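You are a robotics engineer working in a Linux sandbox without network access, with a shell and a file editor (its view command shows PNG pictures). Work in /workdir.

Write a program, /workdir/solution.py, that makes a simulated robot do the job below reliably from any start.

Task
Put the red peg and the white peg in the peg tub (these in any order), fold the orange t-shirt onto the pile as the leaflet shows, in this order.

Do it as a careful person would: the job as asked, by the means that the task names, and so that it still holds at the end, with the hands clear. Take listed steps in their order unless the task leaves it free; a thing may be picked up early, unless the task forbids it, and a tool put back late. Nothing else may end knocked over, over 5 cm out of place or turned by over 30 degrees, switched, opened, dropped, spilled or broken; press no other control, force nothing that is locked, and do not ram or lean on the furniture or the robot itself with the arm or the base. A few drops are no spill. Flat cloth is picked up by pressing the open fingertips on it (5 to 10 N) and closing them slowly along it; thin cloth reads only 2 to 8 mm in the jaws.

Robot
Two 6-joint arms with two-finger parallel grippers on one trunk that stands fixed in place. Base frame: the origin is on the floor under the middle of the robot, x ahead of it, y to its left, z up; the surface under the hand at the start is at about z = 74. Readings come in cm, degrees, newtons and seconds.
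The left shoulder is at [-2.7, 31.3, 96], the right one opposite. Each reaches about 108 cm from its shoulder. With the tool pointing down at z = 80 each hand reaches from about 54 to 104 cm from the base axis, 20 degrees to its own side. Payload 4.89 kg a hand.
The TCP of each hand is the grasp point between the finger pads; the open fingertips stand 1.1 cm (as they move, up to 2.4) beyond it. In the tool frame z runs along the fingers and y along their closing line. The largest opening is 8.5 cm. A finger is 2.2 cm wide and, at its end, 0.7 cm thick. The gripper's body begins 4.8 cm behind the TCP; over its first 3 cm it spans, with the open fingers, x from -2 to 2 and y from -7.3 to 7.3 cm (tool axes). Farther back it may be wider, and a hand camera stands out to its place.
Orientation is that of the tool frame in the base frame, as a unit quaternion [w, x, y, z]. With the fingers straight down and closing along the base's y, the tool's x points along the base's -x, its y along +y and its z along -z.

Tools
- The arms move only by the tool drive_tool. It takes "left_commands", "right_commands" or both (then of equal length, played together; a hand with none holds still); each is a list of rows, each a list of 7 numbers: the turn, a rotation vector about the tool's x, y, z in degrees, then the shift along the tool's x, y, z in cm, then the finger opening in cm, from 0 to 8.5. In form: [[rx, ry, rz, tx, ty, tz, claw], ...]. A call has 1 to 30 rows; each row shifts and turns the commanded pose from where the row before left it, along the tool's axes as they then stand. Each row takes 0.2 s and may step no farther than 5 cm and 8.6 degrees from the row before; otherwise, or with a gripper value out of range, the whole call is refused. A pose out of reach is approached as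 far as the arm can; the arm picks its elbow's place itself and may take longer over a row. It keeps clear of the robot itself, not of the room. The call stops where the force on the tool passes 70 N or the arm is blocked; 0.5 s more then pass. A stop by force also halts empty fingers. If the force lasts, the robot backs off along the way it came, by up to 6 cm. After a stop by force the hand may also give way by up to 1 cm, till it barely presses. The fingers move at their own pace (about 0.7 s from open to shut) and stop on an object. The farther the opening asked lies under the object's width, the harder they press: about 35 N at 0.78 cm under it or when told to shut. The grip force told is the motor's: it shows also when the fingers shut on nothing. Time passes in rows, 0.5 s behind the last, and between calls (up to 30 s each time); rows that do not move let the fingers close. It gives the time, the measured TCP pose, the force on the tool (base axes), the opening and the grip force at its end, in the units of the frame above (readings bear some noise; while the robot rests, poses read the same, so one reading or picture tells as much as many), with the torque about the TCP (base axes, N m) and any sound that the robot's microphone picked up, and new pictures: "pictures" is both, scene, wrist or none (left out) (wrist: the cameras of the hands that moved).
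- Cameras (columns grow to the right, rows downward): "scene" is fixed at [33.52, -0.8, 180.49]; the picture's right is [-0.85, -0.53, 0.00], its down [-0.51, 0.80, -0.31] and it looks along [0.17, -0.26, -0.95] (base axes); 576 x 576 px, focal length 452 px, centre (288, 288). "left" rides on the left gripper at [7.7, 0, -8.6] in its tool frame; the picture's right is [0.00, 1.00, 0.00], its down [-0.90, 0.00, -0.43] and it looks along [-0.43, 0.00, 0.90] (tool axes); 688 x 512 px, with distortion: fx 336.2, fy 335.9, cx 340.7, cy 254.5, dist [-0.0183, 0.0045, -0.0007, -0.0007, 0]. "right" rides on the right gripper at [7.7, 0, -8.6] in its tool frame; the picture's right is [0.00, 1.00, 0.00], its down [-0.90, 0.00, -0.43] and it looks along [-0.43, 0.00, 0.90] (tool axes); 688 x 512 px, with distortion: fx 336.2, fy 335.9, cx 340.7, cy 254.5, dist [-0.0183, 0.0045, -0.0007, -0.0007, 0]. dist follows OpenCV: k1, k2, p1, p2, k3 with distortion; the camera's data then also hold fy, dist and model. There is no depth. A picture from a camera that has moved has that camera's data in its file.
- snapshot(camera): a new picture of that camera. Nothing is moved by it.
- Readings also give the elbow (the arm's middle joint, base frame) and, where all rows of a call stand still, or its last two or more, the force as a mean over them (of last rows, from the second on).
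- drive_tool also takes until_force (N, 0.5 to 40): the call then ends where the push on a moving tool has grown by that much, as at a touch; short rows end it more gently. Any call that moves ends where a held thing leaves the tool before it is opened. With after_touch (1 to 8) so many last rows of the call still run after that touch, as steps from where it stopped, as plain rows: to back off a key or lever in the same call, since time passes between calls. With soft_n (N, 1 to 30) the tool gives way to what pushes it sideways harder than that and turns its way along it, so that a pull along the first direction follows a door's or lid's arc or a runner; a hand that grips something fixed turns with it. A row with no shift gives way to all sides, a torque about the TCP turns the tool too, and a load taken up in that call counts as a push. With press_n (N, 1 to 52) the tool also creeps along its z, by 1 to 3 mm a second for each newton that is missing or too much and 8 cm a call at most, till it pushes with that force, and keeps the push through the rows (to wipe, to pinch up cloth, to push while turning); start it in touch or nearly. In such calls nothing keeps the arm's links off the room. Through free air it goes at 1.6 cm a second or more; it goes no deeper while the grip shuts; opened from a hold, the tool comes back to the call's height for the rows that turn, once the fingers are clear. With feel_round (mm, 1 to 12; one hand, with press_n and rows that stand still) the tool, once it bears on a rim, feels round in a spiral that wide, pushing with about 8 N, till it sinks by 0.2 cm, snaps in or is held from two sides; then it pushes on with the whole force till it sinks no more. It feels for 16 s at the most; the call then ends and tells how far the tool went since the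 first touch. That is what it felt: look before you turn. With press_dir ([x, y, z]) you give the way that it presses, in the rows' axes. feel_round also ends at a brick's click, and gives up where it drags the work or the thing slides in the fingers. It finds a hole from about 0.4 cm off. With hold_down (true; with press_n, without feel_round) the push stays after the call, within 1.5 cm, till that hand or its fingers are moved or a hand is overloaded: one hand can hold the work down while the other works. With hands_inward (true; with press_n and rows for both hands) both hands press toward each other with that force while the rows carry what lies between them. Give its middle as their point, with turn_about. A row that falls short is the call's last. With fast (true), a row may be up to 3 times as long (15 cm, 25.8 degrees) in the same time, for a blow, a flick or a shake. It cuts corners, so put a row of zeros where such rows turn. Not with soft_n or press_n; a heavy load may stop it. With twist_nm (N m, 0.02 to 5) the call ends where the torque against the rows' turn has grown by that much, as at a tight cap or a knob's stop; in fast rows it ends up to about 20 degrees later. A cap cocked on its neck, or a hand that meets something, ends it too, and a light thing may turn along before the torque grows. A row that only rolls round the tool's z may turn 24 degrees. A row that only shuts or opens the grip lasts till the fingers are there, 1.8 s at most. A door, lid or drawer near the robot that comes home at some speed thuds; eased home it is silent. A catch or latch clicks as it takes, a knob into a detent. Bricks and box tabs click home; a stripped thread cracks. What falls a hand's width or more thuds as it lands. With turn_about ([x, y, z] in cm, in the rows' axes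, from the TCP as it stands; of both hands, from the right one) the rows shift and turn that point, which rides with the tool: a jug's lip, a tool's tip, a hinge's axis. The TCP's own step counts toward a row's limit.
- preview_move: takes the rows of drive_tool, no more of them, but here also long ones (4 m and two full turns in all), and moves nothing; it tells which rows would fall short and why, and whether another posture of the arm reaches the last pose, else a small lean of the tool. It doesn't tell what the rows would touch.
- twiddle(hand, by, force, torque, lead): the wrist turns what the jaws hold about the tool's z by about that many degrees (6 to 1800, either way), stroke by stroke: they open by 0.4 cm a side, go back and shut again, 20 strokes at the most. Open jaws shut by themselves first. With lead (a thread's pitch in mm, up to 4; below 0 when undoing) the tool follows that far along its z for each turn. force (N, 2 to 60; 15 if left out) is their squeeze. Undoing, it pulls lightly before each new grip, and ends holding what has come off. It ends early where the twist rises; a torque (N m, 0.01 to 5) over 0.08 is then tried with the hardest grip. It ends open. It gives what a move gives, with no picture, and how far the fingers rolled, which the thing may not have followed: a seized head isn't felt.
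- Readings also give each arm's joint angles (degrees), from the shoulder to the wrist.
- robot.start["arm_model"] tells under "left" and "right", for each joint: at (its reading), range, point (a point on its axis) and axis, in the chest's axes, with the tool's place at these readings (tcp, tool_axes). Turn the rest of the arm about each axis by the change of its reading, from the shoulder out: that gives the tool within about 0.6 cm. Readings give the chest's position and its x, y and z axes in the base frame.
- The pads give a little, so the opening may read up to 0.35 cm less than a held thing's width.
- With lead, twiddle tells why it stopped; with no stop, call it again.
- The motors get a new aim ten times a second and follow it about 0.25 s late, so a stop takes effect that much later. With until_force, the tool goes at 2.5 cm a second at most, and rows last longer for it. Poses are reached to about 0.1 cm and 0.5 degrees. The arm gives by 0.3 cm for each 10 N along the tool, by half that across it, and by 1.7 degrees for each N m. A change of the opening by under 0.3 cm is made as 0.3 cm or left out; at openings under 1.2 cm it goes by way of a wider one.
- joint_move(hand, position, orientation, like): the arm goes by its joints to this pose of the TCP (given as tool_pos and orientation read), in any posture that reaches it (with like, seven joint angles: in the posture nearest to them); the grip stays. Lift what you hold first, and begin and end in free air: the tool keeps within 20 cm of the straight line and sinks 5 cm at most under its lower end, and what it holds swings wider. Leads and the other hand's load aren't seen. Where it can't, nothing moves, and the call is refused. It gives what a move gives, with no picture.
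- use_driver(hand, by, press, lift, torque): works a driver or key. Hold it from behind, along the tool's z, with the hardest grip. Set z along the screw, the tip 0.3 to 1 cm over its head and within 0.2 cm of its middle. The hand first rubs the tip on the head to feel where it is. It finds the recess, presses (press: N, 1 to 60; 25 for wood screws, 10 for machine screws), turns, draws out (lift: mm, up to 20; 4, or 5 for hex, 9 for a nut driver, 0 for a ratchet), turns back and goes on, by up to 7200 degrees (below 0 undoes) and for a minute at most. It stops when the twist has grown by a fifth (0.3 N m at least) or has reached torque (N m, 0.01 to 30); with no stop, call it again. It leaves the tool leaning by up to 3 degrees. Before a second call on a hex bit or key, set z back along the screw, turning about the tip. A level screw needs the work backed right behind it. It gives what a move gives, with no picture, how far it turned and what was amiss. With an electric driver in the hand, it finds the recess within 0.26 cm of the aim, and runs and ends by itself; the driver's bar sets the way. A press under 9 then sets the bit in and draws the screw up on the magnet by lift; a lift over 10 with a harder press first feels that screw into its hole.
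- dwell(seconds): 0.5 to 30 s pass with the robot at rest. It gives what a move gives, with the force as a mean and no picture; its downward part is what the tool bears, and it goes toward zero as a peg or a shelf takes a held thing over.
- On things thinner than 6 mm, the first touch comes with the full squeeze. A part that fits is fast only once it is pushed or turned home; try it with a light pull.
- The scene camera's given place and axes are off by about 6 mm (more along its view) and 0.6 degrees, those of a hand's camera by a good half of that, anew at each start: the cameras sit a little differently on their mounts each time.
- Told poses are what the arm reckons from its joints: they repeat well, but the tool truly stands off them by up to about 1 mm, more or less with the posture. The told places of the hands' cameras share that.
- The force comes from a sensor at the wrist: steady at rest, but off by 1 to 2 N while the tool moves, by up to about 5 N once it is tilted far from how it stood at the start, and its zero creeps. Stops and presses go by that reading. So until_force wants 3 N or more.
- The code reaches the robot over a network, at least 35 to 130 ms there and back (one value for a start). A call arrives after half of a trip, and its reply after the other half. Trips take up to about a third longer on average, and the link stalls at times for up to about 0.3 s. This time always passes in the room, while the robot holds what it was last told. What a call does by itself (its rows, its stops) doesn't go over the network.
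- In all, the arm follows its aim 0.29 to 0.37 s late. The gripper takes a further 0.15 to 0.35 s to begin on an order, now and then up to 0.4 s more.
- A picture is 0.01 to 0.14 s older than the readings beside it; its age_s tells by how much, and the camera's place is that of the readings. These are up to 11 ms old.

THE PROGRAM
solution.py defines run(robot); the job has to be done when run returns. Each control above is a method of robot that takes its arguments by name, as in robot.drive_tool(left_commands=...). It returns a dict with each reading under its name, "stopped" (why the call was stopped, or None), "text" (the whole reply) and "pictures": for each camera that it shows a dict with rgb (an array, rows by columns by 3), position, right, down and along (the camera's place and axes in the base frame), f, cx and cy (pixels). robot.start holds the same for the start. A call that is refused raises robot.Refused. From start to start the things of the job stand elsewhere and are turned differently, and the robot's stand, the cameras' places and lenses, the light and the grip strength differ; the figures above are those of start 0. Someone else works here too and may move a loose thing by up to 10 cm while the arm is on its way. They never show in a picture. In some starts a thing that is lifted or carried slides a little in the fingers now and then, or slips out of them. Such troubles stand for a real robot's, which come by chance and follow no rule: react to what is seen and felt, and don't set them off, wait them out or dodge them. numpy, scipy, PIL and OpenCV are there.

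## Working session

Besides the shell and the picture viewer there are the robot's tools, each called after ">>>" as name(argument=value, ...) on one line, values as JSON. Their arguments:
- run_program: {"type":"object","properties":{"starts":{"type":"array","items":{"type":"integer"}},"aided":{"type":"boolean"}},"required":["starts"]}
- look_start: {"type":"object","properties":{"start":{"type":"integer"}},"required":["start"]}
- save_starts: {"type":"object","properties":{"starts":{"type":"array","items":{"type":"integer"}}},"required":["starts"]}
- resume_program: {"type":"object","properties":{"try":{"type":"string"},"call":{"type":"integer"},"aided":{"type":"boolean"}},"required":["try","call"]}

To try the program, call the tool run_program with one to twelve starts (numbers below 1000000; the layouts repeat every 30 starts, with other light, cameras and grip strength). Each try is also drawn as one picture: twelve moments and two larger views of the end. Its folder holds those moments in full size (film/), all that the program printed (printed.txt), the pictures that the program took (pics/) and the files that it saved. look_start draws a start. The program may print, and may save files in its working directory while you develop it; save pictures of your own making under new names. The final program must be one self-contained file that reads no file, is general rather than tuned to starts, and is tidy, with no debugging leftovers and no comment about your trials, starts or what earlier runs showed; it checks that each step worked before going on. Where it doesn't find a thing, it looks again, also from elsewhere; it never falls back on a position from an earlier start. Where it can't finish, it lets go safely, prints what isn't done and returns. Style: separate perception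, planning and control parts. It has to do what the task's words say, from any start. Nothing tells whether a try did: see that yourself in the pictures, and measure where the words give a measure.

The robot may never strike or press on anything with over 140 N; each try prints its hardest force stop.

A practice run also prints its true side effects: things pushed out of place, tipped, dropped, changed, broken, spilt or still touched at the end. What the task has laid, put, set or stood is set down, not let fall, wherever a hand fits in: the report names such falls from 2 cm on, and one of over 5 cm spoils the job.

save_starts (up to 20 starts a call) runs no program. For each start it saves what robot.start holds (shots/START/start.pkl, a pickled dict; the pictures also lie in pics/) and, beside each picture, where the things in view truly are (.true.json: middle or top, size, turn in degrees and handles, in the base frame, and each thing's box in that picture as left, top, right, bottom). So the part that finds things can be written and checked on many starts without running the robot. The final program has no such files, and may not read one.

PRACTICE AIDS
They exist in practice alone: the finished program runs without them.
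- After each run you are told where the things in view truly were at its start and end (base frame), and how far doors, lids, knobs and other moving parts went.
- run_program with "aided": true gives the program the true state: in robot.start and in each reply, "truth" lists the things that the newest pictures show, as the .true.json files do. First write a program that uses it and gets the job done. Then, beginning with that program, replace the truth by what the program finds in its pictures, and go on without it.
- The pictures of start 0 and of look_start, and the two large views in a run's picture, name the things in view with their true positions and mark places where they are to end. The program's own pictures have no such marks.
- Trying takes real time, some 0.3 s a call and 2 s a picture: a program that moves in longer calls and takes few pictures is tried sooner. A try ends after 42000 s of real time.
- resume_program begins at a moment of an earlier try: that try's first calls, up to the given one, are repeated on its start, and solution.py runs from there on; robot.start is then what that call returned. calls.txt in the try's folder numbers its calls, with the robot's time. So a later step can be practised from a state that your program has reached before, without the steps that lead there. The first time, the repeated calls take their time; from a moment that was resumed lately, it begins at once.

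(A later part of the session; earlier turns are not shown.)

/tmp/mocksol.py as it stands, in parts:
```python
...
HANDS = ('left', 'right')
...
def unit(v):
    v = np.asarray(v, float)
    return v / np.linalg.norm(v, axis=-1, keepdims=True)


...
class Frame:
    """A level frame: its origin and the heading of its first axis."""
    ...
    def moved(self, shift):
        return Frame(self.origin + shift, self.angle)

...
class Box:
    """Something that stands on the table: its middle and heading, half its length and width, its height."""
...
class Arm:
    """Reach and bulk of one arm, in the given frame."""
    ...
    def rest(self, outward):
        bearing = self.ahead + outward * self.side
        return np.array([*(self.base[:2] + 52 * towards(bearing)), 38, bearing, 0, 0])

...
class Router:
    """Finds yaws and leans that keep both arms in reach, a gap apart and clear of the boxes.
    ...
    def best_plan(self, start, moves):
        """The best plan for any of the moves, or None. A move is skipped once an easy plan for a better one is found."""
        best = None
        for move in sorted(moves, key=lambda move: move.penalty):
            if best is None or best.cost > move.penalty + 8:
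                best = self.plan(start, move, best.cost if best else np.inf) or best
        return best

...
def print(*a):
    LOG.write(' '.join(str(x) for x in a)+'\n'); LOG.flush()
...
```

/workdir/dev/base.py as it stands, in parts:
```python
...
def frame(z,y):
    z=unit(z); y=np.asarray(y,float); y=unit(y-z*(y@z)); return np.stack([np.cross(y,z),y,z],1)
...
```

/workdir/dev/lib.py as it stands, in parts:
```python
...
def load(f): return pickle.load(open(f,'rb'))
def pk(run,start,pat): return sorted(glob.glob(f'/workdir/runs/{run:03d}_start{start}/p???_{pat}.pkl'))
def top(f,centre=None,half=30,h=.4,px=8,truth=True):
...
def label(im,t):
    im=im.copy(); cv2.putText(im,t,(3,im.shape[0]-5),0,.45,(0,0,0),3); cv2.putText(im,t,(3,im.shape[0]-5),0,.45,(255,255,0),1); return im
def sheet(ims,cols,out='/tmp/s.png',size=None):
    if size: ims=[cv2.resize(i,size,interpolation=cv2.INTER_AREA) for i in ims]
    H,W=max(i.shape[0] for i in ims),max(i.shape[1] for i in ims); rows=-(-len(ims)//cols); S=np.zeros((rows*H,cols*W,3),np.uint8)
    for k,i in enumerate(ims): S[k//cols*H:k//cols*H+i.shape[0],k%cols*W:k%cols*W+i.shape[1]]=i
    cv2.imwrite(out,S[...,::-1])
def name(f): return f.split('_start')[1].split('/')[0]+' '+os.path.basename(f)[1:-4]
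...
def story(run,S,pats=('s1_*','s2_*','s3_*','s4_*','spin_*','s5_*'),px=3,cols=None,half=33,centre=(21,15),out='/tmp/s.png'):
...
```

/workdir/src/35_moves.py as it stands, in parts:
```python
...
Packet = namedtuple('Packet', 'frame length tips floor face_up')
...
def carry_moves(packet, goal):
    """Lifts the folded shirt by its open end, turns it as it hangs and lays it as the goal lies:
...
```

```bash
cd /workdir; grep -A40 -m1 "^MEAS s5" runs/019_start301/log.txt | cut -c1-260; dev/py -c "
from lib import *
ims=[]
for s in (301,318,329,323):
    ims+=[label(top(f,centre=load(f)['truth']['orange t-shirt']['centre'][:2],half=17,px=11,h=1),name(f)) for f in pk(19,s,'s5_*')[:1]]
    for f in pk(19,s,'s5x1*')[:2]+pk(19,s,'s5x2*')[:1]: ims.append(label(cv2.resize(load(f)['rgb'],(450,374)),name(f)))
sheet(ims,4)"
```

```text
MEAS s5 up False floor 0.0 at [13.6, 10.3] 8.1 off goal [3.6, 2.1] -0.3 len 23.1 tips [[22.5, 6.0], [23.0, -6.2]] 
     left [8.4, 9.5, 10.1, 10.6, 9.4, 6.0] 
     right [-9.0, -9.5, -9.9, -10.3, -10.2, -7.1]
   plan s5 2.5 cost 49.8 pen 0 {'l': [20.9, 17.3, 8.1], 'r': [22.8, 5.3, 8.1]} to [14.0, -9.5, -0.4] 24.8s
   plan s5 2.5 cost 111.1 pen 0 {'l': [19.9, 21.7, 149.5], 'r': [14.0, 11.0, 149.5]} to [14.0, -9.5, -0.4] 40.8s
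   plan s5 2.5 cost 66.9 pen 30 {'l': [30.0, 19.0, -30.5], 'r': [24.1, 8.3, -30.5]} to [14.0, -9.5, -0.4] 12.8s
   plan s5 2.5 cost 136.9 pen 30 {'l': [21.3, 28.4, 119.5], 'r': [10.8, 22.2, 119.5]} to [14.0, -9.5, -0.4] 21.0s
   plan s5 2.5 cost 130.2 pen 0 {'l': [26.5, 24.4, 134.5], 'r': [18.0, 15.6, 134.5]} to [14.0, -9.5, -0.4] 22.4s
   plan s5 2.5 cost 50.5 pen 0 {'l': [28.0, 20.4, -45.5], 'r': [19.5, 11.6, -45.5]} to [14.0, -9.5, -0.4] 6.4s
   plan s5 2.5 cost 49.8 pen 0 {'l': [20.9, 17.3, 8.1], 'r': [22.8, 5.3, 8.1]} to [14.0, -9.5, -0.4] 20.3s
  t=313.1 real=5066 n=22   l:[20.7, 17.3, 7.4, -81.9, -16.8, 1.7] w=7.72 F=[-0.4, 0.5, 0.6] r:[22.8, 5.4, 8.0, -82.1, -20.0, 25.8] w=8.48 F=[-0.5, 0.0, -0.5]
  t=314.4 real=5085 n=3   l:[21.0, 17.3, 1.6, -81.8, -16.3, 2.0] w=7.72 F=[-1.7, 0.9, 1.1] r:[22.8, 5.3, 1.7, -81.8, -19.5, 25.3] w=8.48 F=[0.1, -0.1, -0.5]
   picture 61 s5x0 left
   truth s5x0 {'centre': [12.3, 9.4, 1.5], 'corners': [[24.6, 3.9, 1.0], [21.4, 20.2, 0.5], [1.6, 15.6, 0.9], [4.6, 0.7, 2.8]], 'top_z': 80.3, 'own_corners': [[21.1, 9.8, 0.8], [14.2, 20.0, 3.8], [17.2, 5.6, 1.1], [14.9, 10.3, 1.0]], 'lies_open': 0.28, 'neck':
   picture 62 s5x0 right
   truth s5x0 {'centre': [12.3, 9.4, 1.5], 'corners': [[24.6, 3.9, 1.0], [21.4, 20.2, 0.5], [1.6, 15.6, 0.9], [4.6, 0.7, 2.8]], 'top_z': 80.3, 'own_corners': [[21.1, 9.8, 0.8], [14.2, 20.0, 3.8], [17.2, 5.6, 1.1], [14.9, 10.3, 1.0]], 'lies_open': 0.28, 'neck':
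  t=320.5 real=5353 n=23 {'press_n': 12}  l:[17.2, 16.8, 0.5, -81.6, -15.8, 1.8] w=0.59 F=[2.0, -1.1, 11.4] r:[18.7, 5.1, 0.5, -81.9, -19.5, 26.2] w=0.73 F=[4.6, 0.1, 15.8]
   picture 63 s5x1 left
   truth s5x1 {'centre': [11.8, 9.1, 1.5], 'corners': [[20.2, 1.2, 0.8], [17.9, 19.5, 3.0], [1.4, 15.5, 1.0], [4.2, 0.6, 2.6]], 'top_z': 80.2, 'own_corners': [[18.3, 8.7, 2.1], [14.5, 20.3, 3.2], [16.2, 5.2, 0.6], [14.3, 10.1, 1.0]], 'lies_open': 0.22, 'neck':
   picture 64 s5x1 right
   truth s5x1 {'centre': [11.8, 9.1, 1.5], 'corners': [[20.2, 1.2, 0.8], [17.9, 19.5, 3.0], [1.4, 15.5, 1.0], [4.2, 0.6, 2.6]], 'top_z': 80.2, 'own_corners': [[18.3, 8.7, 2.1], [14.5, 20.3, 3.2], [16.2, 5.2, 0.6], [14.3, 10.1, 1.0]], 'lies_open': 0.22, 'neck':
   picture 65 s5 left
   truth s5 {'centre': [11.8, 9.1, 1.5], 'corners': [[20.2, 1.2, 0.8], [17.9, 19.5, 3.0], [1.4, 15.5, 1.0], [4.2, 0.6, 2.6]], 'top_z': 80.2, 'own_corners': [[18.3, 8.7, 2.1], [14.5, 20.3, 3.2], [16.2, 5.2, 0.6], [14.3, 10.1, 1.0]], 'lies_open': 0.22, 'neck': [
   LEFT BEHIND 0.0
   picture 66 s5 right
   truth s5 {'centre': [11.8, 9.1, 1.5], 'corners': [[20.1, 1.2, 0.8], [17.9, 19.5, 3.0], [1.4, 15.5, 1.0], [4.2, 0.6, 2.6]], 'top_z': 80.2, 'own_corners': [[18.3, 8.7, 2.1], [14.5, 20.3, 3.2], [16.2, 5.2, 0.6], [14.3, 10.1, 1.0]], 'lies_open': 0.22, 'neck': [
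   LEFT BEHIND 0.0
  t=327.8 real=5881 n=30   l:[-0.7, -9.6, 22.6, 51.1, 15.4, 10.5] w=0.49 F=[2.9, 0.5, -0.7] r:[6.7, -0.4, 22.2, 51.5, -9.9, -5.9] w=0.59 F=[-1.3, 0.6, 0.3]
  t=330.1 real=6196 n=8   l:[1.2, -15.3, 22.6, 89.4, 6.1, 28.2] w=0.43 F=[1.7, 2.8, -1.3] r:[1.0, -3.3, 22.3, 89.9, -9.3, -6.7] w=0.59 F=[-1.1, -1.6, 0.2]
  t=332.7 real=6570 n=9   l:[18.5, -15.4, 5.9, 89.7, 1.3, 38.0] w=0.43 F=[3.7, 4.6, -0.6] r:[18.6, -3.2, 5.9, 89.8, -3.2, -10.9] w=0.59 F=[-3.7, -1.7, 3.3]
  t=335.0 real=6740 n=2   l:[18.5, -15.4, 6.0, 89.5, 1.4, 37.9] w=2.57 F=[-0.3, 1.2, 0.9] r:[18.6, -3.2, 5.9, 89.9, -3.0, -10.8] w=2.48 F=[0.8, 0.5, 0.3]
  t=337.0 real=6808 n=6   l:[26.0, -15.6, 6.2, 89.4, 0.7, 38.1] w=4.64 F=[-0.5, 0.9, 0.1] r:[26.3, -3.3, 6.1, 89.3, -3.0, -10.1] w=4.59 F=[0.2, 0.6, -0.3]
   picture 67 s5x2 left
   truth s5x2 {'centre': [11.7, -7.1, 5.9], 'corners': [[21.8, -1.3, 5.9], [3.4, 0.1, 6.1], [1.2, -13.4, 3.8], [22.3, -18.0, 5.5]], 'top_z': 83.0, 'own_corners': [[20.5, -7.2, 4.8], [11.2, -5.7, 4.3], [17.6, -5.0, 5.5], [13.4, -7.8, 6.6]], 'lies_open': 0.26, '
   picture 68 s5x2 right
   truth s5x2 {'centre': [11.7, -7.1, 5.9], 'corners': [[21.8, -1.3, 5.9], [3.4, 0.1, 6.1], [1.2, -13.4, 3.8], [22.3, -18.0, 5.5]], 'top_z': 83.0, 'own_corners': [[20.5, -7.2, 4.8], [11.2, -5.7, 4.3], [17.6, -5.0, 5.5], [13.4, -7.8, 6.6]], 'lies_open': 0.26, '
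  t=338.4 real=6825 n=2   l:[26.0, -15.6, 6.2, 89.4, 0.9, 38.1] w=4.64 F=[-0.6, 0.3, 0.0] r:[26.2, -3.3, 6.1, 89.3, -3.0, -10.1] w=4.59 F=[0.1, 0.7, -0.3]
  t=339.6 real=6836 n=2   l:[26.0, -15.6, 13.2, 89.4, 0.9, 38.1] w=4.64 F=[0.8, 0.5, 0.1] r:[26.3, -3.3, 13.0, 89.3, -3.0, -10.1] w=4.59 F=[0.2, 0.7, -0.8]
   PREVIEW left hand would fall short: row 1 (row 1: the arm would meet the other arm; short by 5.9 cm and 29.0 degrees; another posture of the arm reaches the last pose)
   PREVIEW left hand would fall short: row 1 (row 1: the arm would meet the other arm; short by 5.9 cm and 28.0 degrees; another posture of the arm reaches the last pose)
  t=347.9 real=6864 n=30   l:[-45.0, 20.3, 32.1, 104.6, 0.0, 0.1] w=4.64 F=[-0.5, 0.2, 0.5] r:[23.0, -6.0, 32.2, 81.2, -0.2, -0.0] w=8.48 F=[0.1, -0.1, -0.4]
```

View /tmp/s.png

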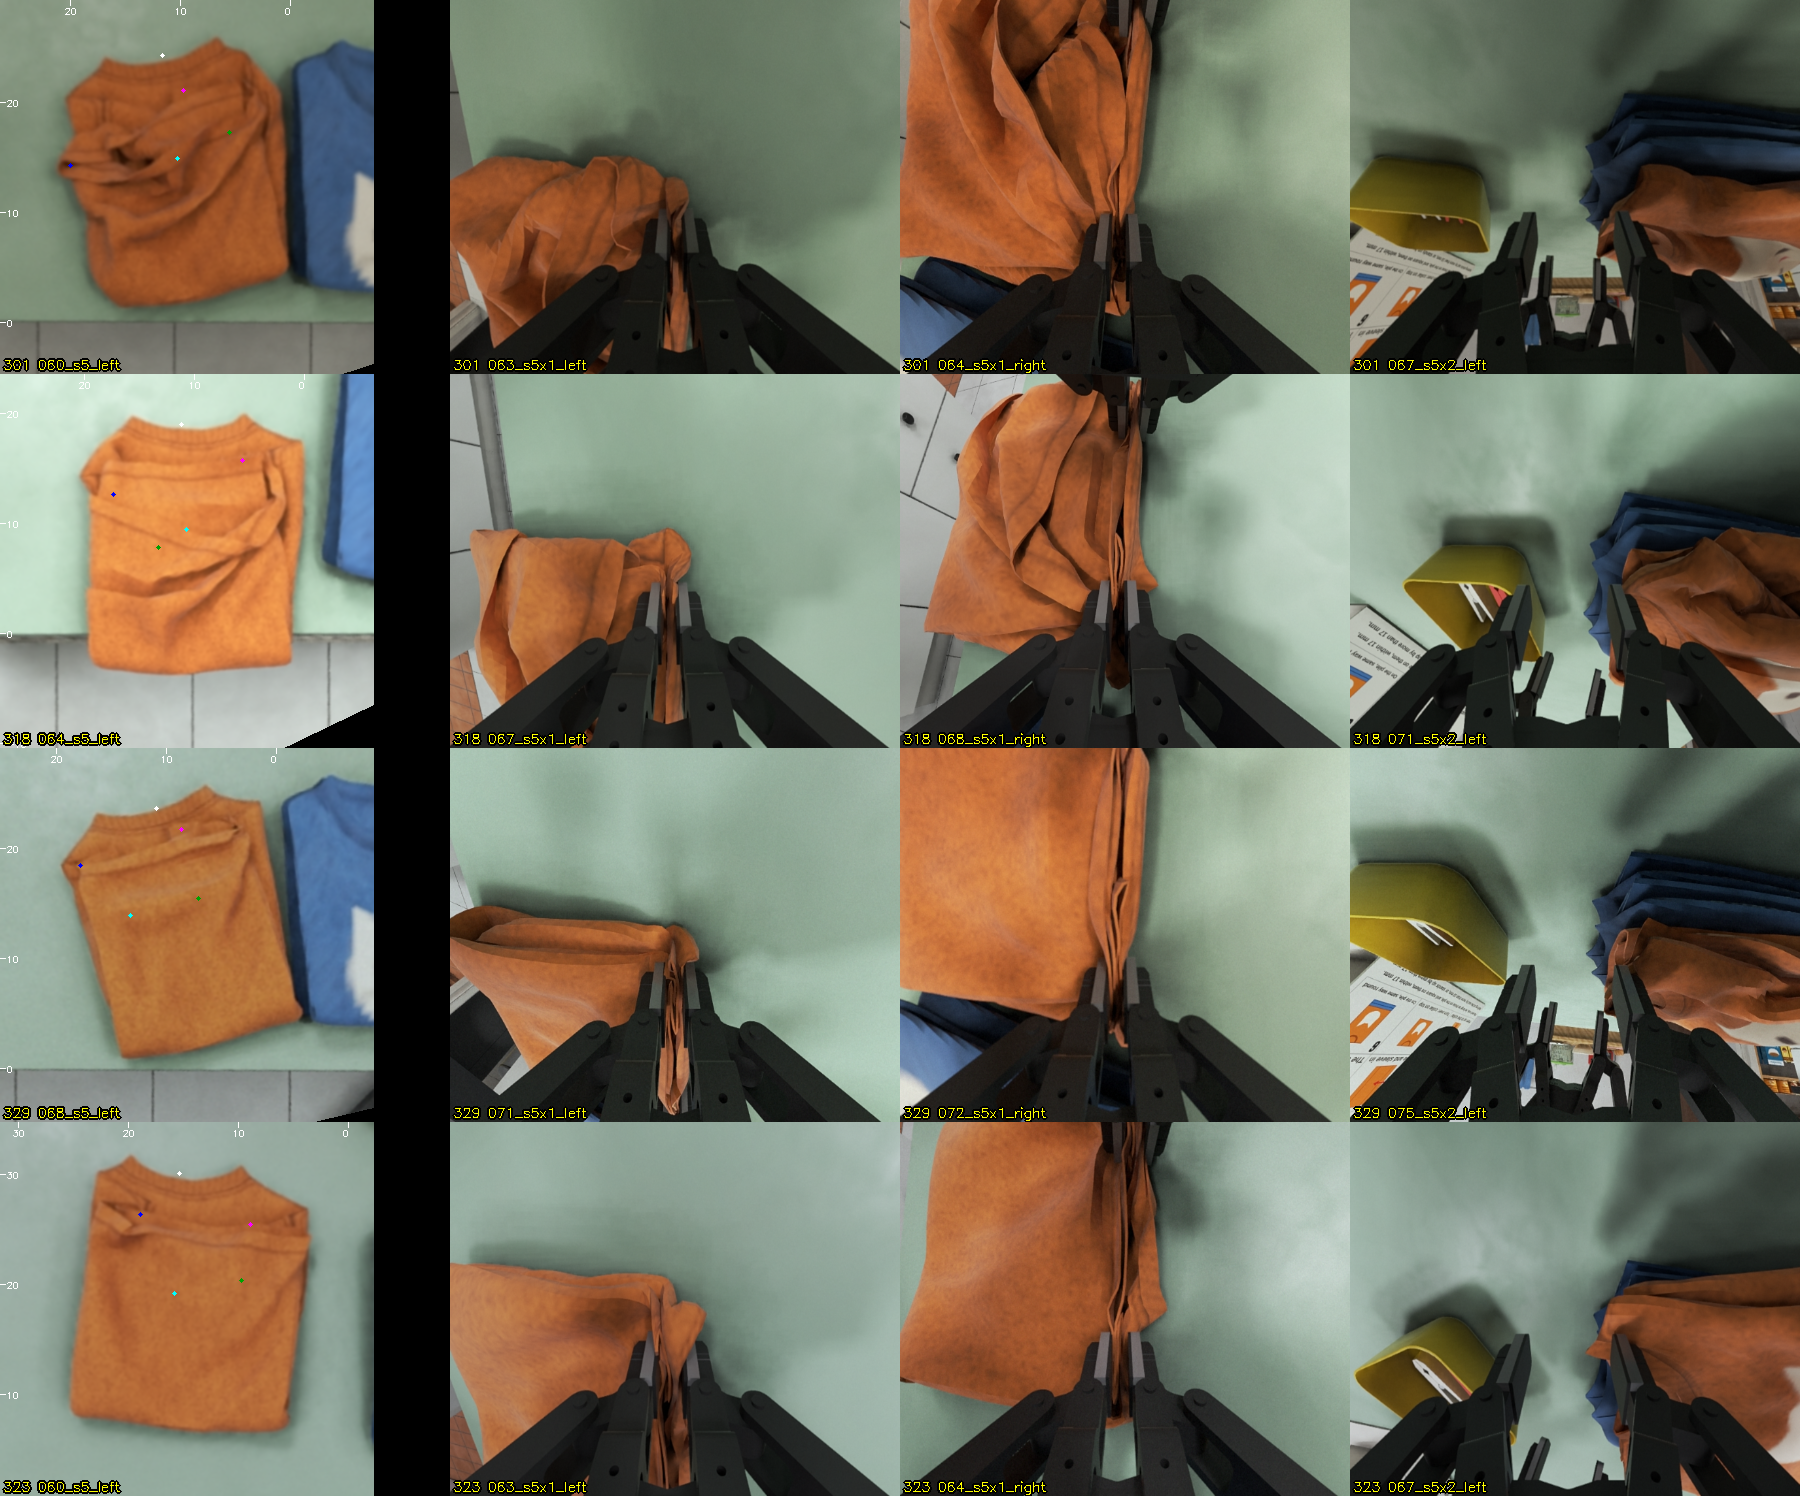

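```bash
cd /workdir; cat > /tmp/c2.py <<'EOF'
import sys,re,time,os
from lib import *
LEAFLET = Box(Frame(np.array([70., 25.]), 0), np.array([15., 32.]), 27)
p=load(pk(19,320,'s5_*')[0]); F=Frame(*p['frame']); arms={h:Arm(h,F) for h in HANDS}
pile=Box(Frame(np.array([14.7,-10.3]),7.5),np.array([22.9,19])/2,4.2)
tub=[t for t in (load(g)['truth'].get('peg tub') for g in pk(19,320,'peg_*')) if t][-1]
tub=Box(Frame(tub['centre'][:2],tub['yaw']),np.array([7,5.5]),5)
P=Packet(Frame(np.array([17.1,33.6]),-2),23.5,np.array([[23.3,6],[23,-6.2]]),0.,False)
R_=Router(arms,[pile,tub,LEAFLET],2.5,40); st={h:arms[h].rest(40) for h in HANDS}
up=sys.argv[1]=='1'
place=P._replace(frame=Frame(np.array([28.,40.]),105),face_up=up)
for d in (0,0.5,1,1.5):
    t=time.time()
    goal=P._replace(frame=pile.frame.moved(d*unit(arms['left'].base[:2]-pile.frame.origin)),floor=4.2,face_up=True)
    pl=R_.best_plan(st,[m for m in carry_moves(place,goal) if m.penalty==0])
    print(up,d,pl and (round(pl.cost,1),{h:np.round(v[-1],1).tolist() for h,v in pl.legs['wipe'].items()}),round(time.time()-t),flush=True)
EOF
(timeout 100 dev/py /tmp/c2.py 1 > /tmp/o1 2>&1 & timeout 100 dev/py /tmp/c2.py 0 > /tmp/o2 2>&1; wait); cat /tmp/o1 /tmp/o2; dev/py -c "
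from lib import *
story(19,[301,318,307,329],pats=('s2_*','s3_*','s4_*','s5_*'),px=4,half=30,centre=(21,17))"; for s in 301 318; do grep -E "^(   plan s[34]|STRIP|AIM|MEAS s[34])" runs/019_start$s/log.txt | cut -c1-170; done
```

```text
True 0 None 0
True 0.5 (np.float64(92.4), {'left': [26.8, -2.2, 6.2, -82.5, 17.1, -58.8], 'right': [28.4, -14.3, 6.2, -82.5, 0.2, -11.0]}) 1
True 1 (np.float64(80.3), {'left': [26.6, -1.7, 6.2, -82.5, 17.2, -58.8], 'right': [28.2, -13.8, 6.2, -82.5, 0.0, 0.0]}) 1
True 1.5 (np.float64(71.9), {'left': [26.5, -1.2, 6.2, -82.5, 12.5, -48.8], 'right': [28.1, -13.3, 6.2, -82.5, 0.0, 0.0]}) 1
False 0 None 1
False 0.5 (np.float64(84.8), {'left': [26.1, -2.1, 6.2, -82.5, 16.8, -58.9], 'right': [27.7, -14.1, 6.2, 97.5, 0.1, -11.0]}) 1
False 1 (np.float64(74.8), {'left': [25.9, -1.6, 6.2, -82.5, 12.2, -48.9], 'right': [27.5, -13.7, 6.2, 97.5, 0.2, -11.0]}) 1
False 1.5 (np.float64(69.8), {'left': [25.8, -1.1, 6.2, -82.5, 12.2, -48.9], 'right': [27.4, -13.2, 6.2, 97.5, 0.3, -11.0]}) 1
   plan s3 2.5 cost 6.1 pen 0 {'r': [33.2, 5.1, 269.0], 'l': [4.5, 10.3, 269.0]} to [23.3, 11.4, -1.0] 4.9s
MEAS s3 [1.0, 10.8] 1.1 len 42.7 
   plan s3 2.5 cost 66.9 pen 0 {'l': [32.0, 34.8, 91.2], 'r': [3.8, 26.0, 91.2]} to [22.3, 11.3, 1.2] 4.9s
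STRIP 17.0
STRIP 6.7
MEAS s3 [-2.0, 6.2] 8.1 len 42.8 
MEAS s4 [-2.0, 5.9] 8.4 len 42.9 
   plan s4 2.5 cost 5.1 pen 0.0 {'l': [0.3, 13.7, 188.4], 'r': [0.3, 0.4, 188.4]} to [10.3, 7.7, 8.4] 1.5s
AIM [21.8, 9.4] 8.4 shift [2.4, 1.6]
MEAS s4 [2.1, 8.8] 6.0 len 23.1 
   plan s3 2.5 cost 11.8 pen 0 {'r': [31.9, 2.3, 269.3], 'l': [4.8, 8.3, 269.3]} to [23.1, 9.6, -0.7] 3.0s
MEAS s3 [0.5, 9.9] 1.1 len 42.1 
   plan s3 2.5 cost 88.0 pen 69 {'l': [27.7, 31.6, 90.6]} to [21.6, 10.1, 0.6] 2.2s
STRIP 16.8
MEAS s3 [1.8, 10.6] 0.5 len 40.8 
   plan s3 2.5 cost 1.9 pen 0 {'l': [7.8, 24.3, 90.5]} to [22.2, 10.8, 0.5] 0.2s
STRIP nan
MEAS s3 [-0.0, 10.7] -0.0 len 42.6 
MEAS s4 [0.0, 10.5] -1.5 len 42.5 
   plan s4 2.5 cost 7.6 pen 0.0 {'l': [0.6, 15.5, 178.5], 'r': [1.2, 3.9, 178.5]} to [6.0, 10.3, -1.5] 1.2s
AIM [17.4, 10.0] -1.5 shift [2.0, 0.6]
MEAS s4 [-3.4, 10.6] -2.6 len 23.4 
```

View /tmp/s.png

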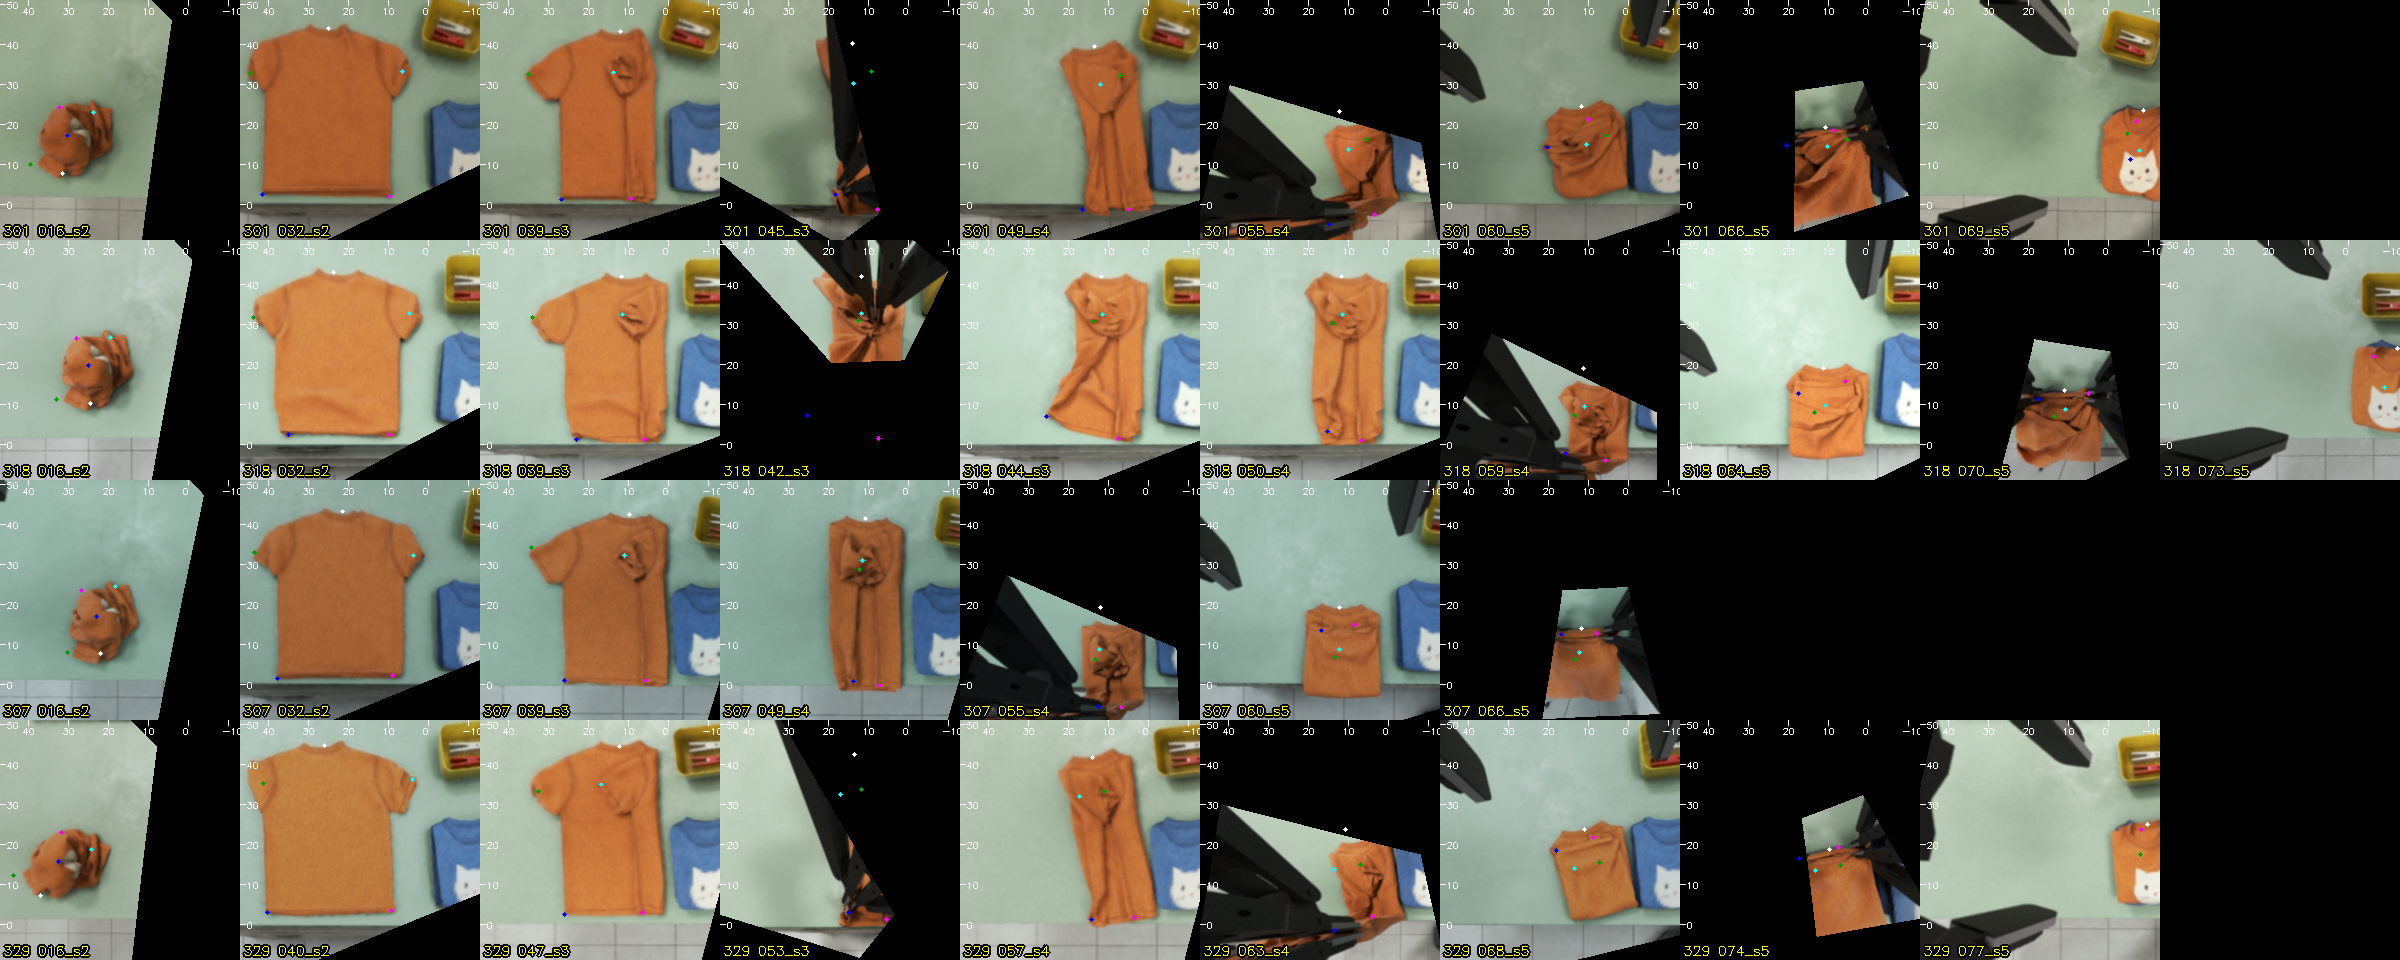

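```bash
cd /workdir; for s in 301 329 307 323; do echo "== $s"; awk '/^   plan s3/{n++} n==2' runs/019_start$s/log.txt | awk '/^MEAS s3/{print; exit} {print}' | grep -vE "^   picture" | sed -E "s/real=[0-9]+ //; s/'corners.*'own_corners'//; s/'lies_open.*'neck'//" | awk '!(/truth/ && last ~ /truth/){print} {last=$0}' | cut -c1-230; done
```

```text
== 301
   plan s3 2.5 cost 66.9 pen 0 {'l': [32.0, 34.8, 91.2], 'r': [3.8, 26.0, 91.2]} to [22.3, 11.3, 1.2] 4.9s
  t=205.2 n=30   l:[31.9, 34.7, 15.4, 3.0, 32.4, 9.2] w=3.4 F=[0.2, -1.6, 1.0] r:[3.8, 25.9, 14.9, 43.7, 16.0, 33.4] w=3.56 F=[-0.7, -1.0, 0.5]
  t=206.8 n=2   l:[31.9, 34.6, 6.5, 1.2, 39.6, -4.4] w=3.4 F=[-0.6, -1.7, 0.6] r:[3.9, 25.9, 6.0, 46.4, 27.6, 23.3] w=3.56 F=[-1.1, -0.4, 0.4]
  t=207.9 n=2   l:[32.0, 34.8, 0.8, 0.9, 40.2, -4.2] w=3.4 F=[-0.6, -1.2, 1.5] r:[3.8, 26.1, 0.8, 46.2, 27.4, 23.7] w=3.56 F=[-1.5, -0.9, 0.2]
   truth s3x0 {'centre': [23.2, 14.6, 0.7], : [[1.4, 9.0, 2.1], [1.4, 26.4, 1.0], [32.5, 34.8, 1.0], [32.9, 13.6, 1.5]], : [43.0, 11.8, 0.2]}
  t=213.0 n=12 {'press_n': 7.0}  l:[32.9, 34.7, 0.2, 1.3, 40.6, -4.4] w=0.24 F=[-1.2, -0.6, 9.8] r:[4.3, 26.5, 0.2, 46.2, 27.5, 23.9] w=0.35 F=[0.2, 0.3, 7.1]
   truth s3x1 {'centre': [22.6, 15.6, 0.6], : [[0.5, 10.6, 1.9], [2.9, 25.7, 0.7], [33.6, 34.8, 1.0], [32.4, 14.1, 1.5]], : [42.4, 12.2, 0.2]}
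  t=217.0 n=15   l:[32.5, 9.0, 1.2, 1.2, 10.6, 3.0] w=0.24 F=[-0.1, 0.3, 0.1] r:[3.1, 16.7, 1.2, -43.8, 9.7, 38.5] w=0.32 F=[-0.6, -0.7, 2.0]
   truth s3 {'centre': [20.5, 11.5, 0.9], : [[-1.3, 7.6, 1.1], [2.4, 18.1, 3.1], [33.2, 9.0, 1.2], [30.2, 13.6, 1.2]], : [40.2, 14.0, 0.2]}
STRIP 17.0
   truth s3 {'centre': [20.5, 11.5, 0.9], : [[-1.3, 7.6, 1.1], [2.4, 18.1, 3.1], [33.2, 9.1, 1.2], [30.2, 13.6, 1.2]], : [40.2, 14.0, 0.2]}
STRIP 6.7
  t=219.1 n=2   l:[32.5, 9.0, 1.3, 1.2, 10.6, 3.0] w=2.51 F=[0.0, 0.1, 0.1] r:[3.0, 16.7, 1.2, -44.1, 9.9, 38.4] w=2.57 F=[-2.1, -0.8, 2.6]
  t=220.4 n=3   l:[32.6, 6.1, 2.0, 1.3, 10.8, 2.6] w=2.51 F=[-0.1, 0.3, 0.6] r:[3.2, 13.9, 1.5, -43.5, 9.8, 38.1] w=2.51 F=[-0.8, -0.4, 0.7]
   truth s3x2 {'centre': [20.1, 9.8, 0.9], : [[-1.3, 5.0, 1.0], [-1.4, 16.1, 0.6], [32.4, 6.9, 1.9], [30.0, 11.8, 1.1]], : [39.4, 13.4, 0.2]}
  t=222.2 n=2   l:[32.6, 6.1, 2.0, 1.3, 10.8, 2.6] w=3.65 F=[-0.3, 1.1, 0.7] r:[3.2, 13.9, 1.6, -43.5, 9.8, 38.1] w=3.65 F=[-1.0, -0.1, 2.3]
  t=223.4 n=2   l:[32.6, 6.1, 9.0, 1.4, 10.5, 2.3] w=3.65 F=[0.4, -0.1, 0.1] r:[3.2, 13.9, 8.5, -43.6, 9.9, 37.9] w=3.65 F=[-1.4, -0.5, -0.2]
  t=230.6 n=30   l:[4.0, 8.2, 50.4, 15.8, 10.4, 3.9] w=8.48 F=[0.4, 0.2, -0.2] r:[48.3, -58.7, 34.8, -0.2, -0.1, 0.3] w=3.65 F=[0.1, 0.3, 0.0]
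  t=232.9 n=3   l:[1.4, 4.8, 56.5, 17.2, 15.3, 4.7] w=8.48 F=[-0.1, 0.1, 0.0] r:[54.2, -69.2, 37.8, 4.5, 0.0, 0.3] w=3.65 F=[-0.4, 0.4, 0.2]
   truth s3 {'centre': [20.0, 9.8, 0.9], : [[-1.4, 4.7, 0.9], [-1.4, 16.4, -0.7], [32.1, 7.0, 2.0], [29.8, 11.9, 1.0]], : [39.3, 13.4, 0.2]}
MEAS s3 [-2.0, 6.2] 8.1 len 42.8 
== 329
   plan s3 2.5 cost 49.7 pen 9 {'l': [31.5, 32.0, 92.3], 'r': [5.0, 25.0, 92.3]} to [24.0, 10.8, 2.3] 6.7s
  t=257.8 n=27   l:[31.3, 32.5, 6.3, -12.5, 37.5, -13.4] w=3.33 F=[-1.0, 0.5, -1.2] r:[5.0, 24.8, 6.5, 32.4, 22.8, 9.2] w=3.4 F=[1.8, -0.1, -0.1]
  t=258.9 n=2   l:[31.6, 31.9, 0.8, -12.6, 38.3, -13.5] w=3.33 F=[-0.9, -0.2, -1.0] r:[5.0, 24.9, 0.7, 32.4, 22.7, 9.0] w=3.4 F=[1.8, -0.5, 1.3]
   truth s3x0 {'centre': [24.6, 14.1, 0.5], : [[2.9, 6.5, 1.1], [2.3, 25.7, 1.1], [33.2, 32.4, 0.8], [34.9, 16.7, 1.5]], : [44.4, 12.1, 0.2]}
  t=268.9 n=12 {'press_n': 7.0}  l:[32.5, 31.5, 0.2, -12.8, 38.6, -13.1] w=0.22 F=[-2.1, -1.2, 8.8] r:[5.4, 25.1, 0.2, 32.1, 22.6, 9.0] w=0.33 F=[2.6, 0.1, 9.1]
   truth s3x1 {'centre': [24.3, 15.0, 0.5], : [[2.4, 8.5, 1.1], [3.2, 24.0, 1.2], [34.2, 31.4, 0.6], [34.7, 17.2, 1.5]], : [44.1, 12.1, 0.2]}
  t=272.4 n=11   l:[32.3, 10.4, 1.5, 16.9, 10.2, 2.1] w=0.22 F=[-0.4, 1.0, 0.9] r:[4.3, 15.1, 1.2, -27.7, 0.4, 33.2] w=0.33 F=[5.7, -0.6, 2.4]
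   truth s3 {'centre': [22.7, 10.7, 0.8], : [[1.1, 5.3, 1.1], [2.8, 15.0, 3.3], [33.5, 11.5, 1.1], [32.5, 16.8, 1.2]], : [42.3, 13.5, 0.3]}
STRIP 16.8
   truth s3 {'centre': [22.7, 10.7, 0.8], : [[1.1, 5.3, 1.1], [2.8, 15.0, 3.3], [33.5, 11.5, 1.1], [32.5, 16.8, 1.2]], : [42.3, 13.5, 0.3]}
STRIP 10.3
  t=274.2 n=2   l:[32.2, 10.4, 1.4, 17.3, 10.2, 2.2] w=2.52 F=[-0.8, 0.1, 0.2] r:[4.3, 15.0, 1.2, -27.9, 0.3, 32.8] w=2.55 F=[3.5, -1.5, 1.8]
  t=275.6 n=3   l:[32.5, 7.3, 2.1, 17.5, 10.7, 2.1] w=2.52 F=[-0.8, -0.2, -0.2] r:[4.5, 12.1, 1.5, -27.7, 0.9, 33.2] w=2.52 F=[5.0, -1.1, -1.8]
   truth s3x2 {'centre': [22.4, 10.3, 0.8], : [[1.6, 3.6, 1.1], [1.3, 13.5, 3.2], [33.0, 10.7, 1.9], [31.8, 17.2, 1.2]], : [41.7, 13.9, 0.3]}
  t=277.3 n=2   l:[32.5, 7.4, 2.0, 17.1, 11.0, 1.7] w=3.63 F=[-0.8, 0.0, -0.2] r:[4.5, 12.1, 1.5, -27.7, 0.8, 33.0] w=3.59 F=[4.7, -1.1, -1.8]
  t=278.5 n=2   l:[32.5, 7.4, 9.0, 17.1, 11.0, 1.7] w=3.63 F=[-0.8, -0.3, -1.0] r:[4.5, 12.1, 8.5, -27.7, 0.8, 33.0] w=3.59 F=[3.4, -1.6, -1.8]
  t=286.0 n=30   l:[-48.4, 41.7, 37.2, 82.9, -0.1, 0.3] w=3.63 F=[-0.1, -0.2, 0.0] r:[18.4, -9.9, 54.5, 72.5, 2.9, 10.3] w=8.47 F=[1.7, -0.3, -0.1]
  t=287.0 n=1   l:[-52.2, 42.8, 38.2, 85.0, -0.2, 0.4] w=3.63 F=[0.2, -0.1, 0.4] r:[18.3, -10.2, 56.6, 75.2, 4.3, 15.3] w=8.47 F=[1.6, -0.8, 0.8]
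   truth s3 {'centre': [22.3, 10.4, 0.8], : [[1.6, 3.5, 1.1], [1.2, 14.1, 3.0], [33.1, 10.8, 1.9], [31.8, 17.2, 1.2]], : [41.7, 13.9, 0.3]}
MEAS s3 [0.4, 6.5] 10.3 len 43.0 
== 307
   plan s3 2.5 cost 65.4 pen 9 {'l': [29.5, 32.0, 90.6], 'r': [2.9, 25.0, 90.6]} to [21.4, 10.0, 0.6] 4.3s
  t=200.7 n=30   l:[29.5, 32.2, 20.0, 10.4, 37.8, -3.1] w=3.33 F=[1.1, -0.3, 0.1] r:[3.0, 25.0, 19.8, 139.4, -26.0, 40.2] w=3.4 F=[-0.6, 0.4, 0.0]
  t=202.1 n=3   l:[29.5, 32.1, 6.7, 0.7, 32.0, -4.7] w=3.33 F=[1.1, -0.9, -0.2] r:[2.9, 25.0, 6.6, 150.4, -43.8, 20.0] w=3.4 F=[-0.3, -1.0, -0.6]
  t=203.2 n=2   l:[29.5, 32.1, 0.7, 0.6, 32.1, -4.6] w=3.33 F=[0.9, -0.6, 0.5] r:[2.9, 25.0, 0.7, 150.9, -44.0, 19.4] w=3.4 F=[0.3, -0.9, -0.4]
   truth s3x0 {'centre': [22.9, 12.8, 0.5], : [[1.0, 5.5, 1.2], [0.9, 25.9, 0.2], [34.2, 34.1, 1.1], [32.1, 11.0, 1.2]], : [42.5, 9.7, 0.2]}
  t=212.9 n=12 {'press_n': 7.0}  l:[30.2, 31.9, 0.0, 0.6, 32.3, -4.7] w=0.18 F=[0.4, -1.4, 8.8] r:[2.1, 25.4, 0.2, 150.8, -44.1, 19.9] w=0.3 F=[1.3, -2.5, 8.7]
   truth s3x1 {'centre': [22.1, 14.1, 0.5], : [[-0.1, 8.1, 1.1], [1.1, 26.1, 2.1], [34.2, 34.5, 1.0], [31.1, 12.0, 1.2]], : [41.5, 10.7, 0.2]}
  t=216.6 n=13   l:[29.7, 7.9, 1.5, 0.7, 10.4, 2.5] w=0.15 F=[0.4, 0.1, 0.3] r:[2.1, 14.6, 1.2, 210.6, 2.1, 32.5] w=0.3 F=[-0.4, 1.8, 0.8]
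   truth s3 {'centre': [21.8, 10.8, 0.9], : [[-0.3, 7.2, 1.0], [0.6, 13.9, 0.9], [28.7, 11.7, 3.6], [31.0, 11.4, 0.7]], : [41.5, 10.7, 0.2]}
STRIP 17.6
   truth s3 {'centre': [21.8, 10.8, 0.9], : [[-0.3, 7.2, 1.0], [0.6, 13.9, 0.9], [28.6, 11.6, 3.6], [31.0, 11.4, 0.7]], : [41.5, 10.7, 0.2]}
STRIP 11.4
  t=218.6 n=2   l:[29.7, 7.8, 1.5, 0.7, 10.5, 2.4] w=2.48 F=[0.1, 0.2, 0.3] r:[2.1, 14.6, 1.2, 210.6, 2.0, 32.5] w=2.48 F=[-0.4, 1.9, 0.7]
  t=220.0 n=3   l:[29.8, 4.9, 2.0, 0.9, 10.9, 1.8] w=2.48 F=[0.9, 0.4, -0.8] r:[2.2, 11.6, 1.5, 210.6, 2.0, 33.2] w=2.48 F=[-0.4, 1.7, 0.2]
   truth s3x2 {'centre': [21.8, 10.9, 0.8], : [[-0.3, 7.2, 1.0], [0.6, 13.7, 1.6], [28.6, 12.1, 3.3], [31.0, 11.3, 0.7]], : [41.5, 10.7, 0.2]}
  t=221.8 n=2   l:[29.8, 4.9, 2.0, 0.9, 10.9, 1.8] w=3.55 F=[0.6, 0.0, -0.4] r:[2.2, 11.6, 1.6, 210.6, 2.1, 33.1] w=3.63 F=[-0.5, 2.1, 0.3]
  t=223.0 n=2   l:[29.8, 4.9, 9.0, 0.9, 10.9, 1.8] w=3.55 F=[0.5, -0.2, -0.1] r:[2.2, 11.6, 8.5, 210.6, 2.1, 33.1] w=3.63 F=[-0.9, 1.9, -0.3]
  t=230.3 n=30   l:[-44.5, 38.3, 35.0, 75.8, 0.2, -0.3] w=3.55 F=[0.7, -0.1, -0.9] r:[15.7, -9.8, 50.5, 84.5, -0.4, -0.2] w=8.51 F=[-0.3, 0.4, -0.4]
  t=231.7 n=3   l:[-56.4, 41.5, 38.0, 84.3, -0.0, -0.4] w=3.55 F=[0.2, 0.2, -0.1] r:[15.3, -10.7, 56.6, 73.6, 4.1, 15.1] w=8.51 F=[-1.0, 0.9, 0.2]
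   truth s3 {'centre': [21.8, 10.9, 0.8], : [[-0.3, 7.2, 1.0], [0.6, 13.7, 1.6], [28.6, 12.1, 3.3], [31.0, 11.3, 0.7]], : [41.5, 10.7, 0.2]}
MEAS s3 [-1.4, 11.6] -0.8 len 43.1 
== 323
   plan s3 2.5 cost 52.3 pen 0 {'l': [32.6, 38.7, 93.0], 'r': [4.2, 28.7, 93.0]} to [23.6, 14.4, 3.0] 3.8s
  t=221.2 n=30   l:[32.7, 38.7, 11.1, 3.9, 25.6, -4.1] w=3.4 F=[0.7, 0.4, -1.1] r:[4.1, 28.7, 11.0, 133.8, -23.0, 23.6] w=3.35 F=[-0.4, -0.2, 1.3]
  t=222.1 n=1   l:[32.7, 38.7, 6.8, 3.3, 24.4, -3.6] w=3.4 F=[0.9, 0.7, -0.8] r:[4.2, 28.6, 6.7, 138.2, -28.9, 21.3] w=3.35 F=[0.1, 0.5, 1.2]
  t=223.2 n=2   l:[32.6, 38.8, 0.7, 2.8, 24.3, -3.8] w=3.4 F=[0.7, -0.1, -1.4] r:[4.2, 28.7, 0.7, 138.3, -29.4, 21.4] w=3.35 F=[-0.4, -0.3, 1.6]
   truth s3x0 {'centre': [24.9, 17.3, 0.5], : [[3.3, 8.6, 1.3], [2.5, 29.4, 1.3], [34.1, 39.5, 0.9], [33.8, 16.5, 1.3]], : [44.4, 16.2, 0.2]}
  t=228.4 n=12 {'press_n': 7.0}  l:[33.0, 38.6, 0.2, 2.7, 24.4, -3.6] w=0.24 F=[0.2, -0.7, 7.2] r:[3.9, 28.9, 0.3, 138.2, -29.0, 21.7] w=0.19 F=[0.9, -0.1, 7.9]
   truth s3x1 {'centre': [24.6, 18.0, 0.5], : [[2.9, 9.4, 1.3], [2.2, 29.5, 1.1], [34.5, 38.7, 1.2], [33.3, 17.0, 1.4]], : [43.9, 17.0, 0.2]}
  t=232.4 n=15   l:[34.1, 10.5, 1.6, 3.2, 2.9, 10.2] w=0.24 F=[0.5, 1.3, -0.9] r:[3.9, 17.5, 1.3, 227.9, -11.7, 37.7] w=0.16 F=[-0.7, -0.5, 2.3]
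   truth s3 {'centre': [24.6, 14.5, 0.8], : [[2.8, 9.2, 1.3], [2.9, 18.6, 0.7], [35.6, 10.6, 1.5], [33.3, 16.3, 1.6]], : [43.9, 17.0, 0.2]}
STRIP 19.5
   truth s3 {'centre': [24.6, 14.5, 0.8], : [[2.8, 9.2, 1.3], [2.8, 18.7, 0.7], [35.6, 10.6, 1.5], [33.3, 16.3, 1.6]], : [43.9, 17.0, 0.2]}
STRIP 11.7
  t=234.2 n=2   l:[34.1, 10.5, 1.6, 3.1, 2.5, 10.4] w=2.51 F=[0.5, 0.3, 0.0] r:[3.9, 17.5, 1.3, 227.9, -11.7, 37.7] w=2.43 F=[-0.8, 0.0, 2.1]
  t=235.6 n=3   l:[34.4, 7.5, 2.0, 3.2, 3.7, 10.5] w=2.51 F=[1.1, 0.7, -0.3] r:[4.1, 14.5, 1.6, 228.1, -11.4, 38.3] w=2.43 F=[-0.6, 0.0, 1.9]
   truth s3x2 {'centre': [24.6, 14.2, 0.8], : [[3.0, 8.7, 1.3], [3.1, 17.1, 0.9], [34.9, 9.8, 2.5], [33.1, 15.9, 1.4]], : [43.9, 17.0, 0.2]}
  t=237.3 n=2   l:[34.4, 7.5, 1.9, 3.2, 3.7, 10.5] w=3.65 F=[0.9, 0.6, -0.4] r:[4.1, 14.5, 1.6, 228.1, -11.4, 38.3] w=3.65 F=[-0.8, 0.0, 2.1]
  t=238.5 n=2   l:[34.3, 7.4, 8.9, 3.2, 3.7, 10.5] w=3.65 F=[0.8, -0.1, -1.1] r:[4.1, 14.5, 8.6, 227.9, -11.3, 37.8] w=3.65 F=[-1.4, 0.3, 1.6]
  t=245.8 n=30   l:[5.5, 11.0, 50.6, 16.7, 10.3, 3.9] w=8.53 F=[0.6, 0.3, -0.7] r:[53.6, -54.9, 34.7, 387.1, 0.0, 0.6] w=3.65 F=[-0.2, 0.0, -0.6]
  t=247.2 n=3   l:[3.0, 7.8, 56.7, 18.0, 15.2, 5.0] w=8.53 F=[0.9, 1.0, -1.3] r:[60.2, -65.0, 37.7, 5.0, -0.1, 0.5] w=3.65 F=[-0.3, 0.4, -0.1]
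   truth s3 {'centre': [24.6, 14.2, 0.8], : [[3.1, 8.6, 1.3], [3.1, 16.9, 0.9], [34.8, 9.9, 2.5], [33.0, 15.8, 1.3]], : [43.9, 17.0, 0.2]}
MEAS s3 [2.1, 13.5] 2.4 len 42.8 
```

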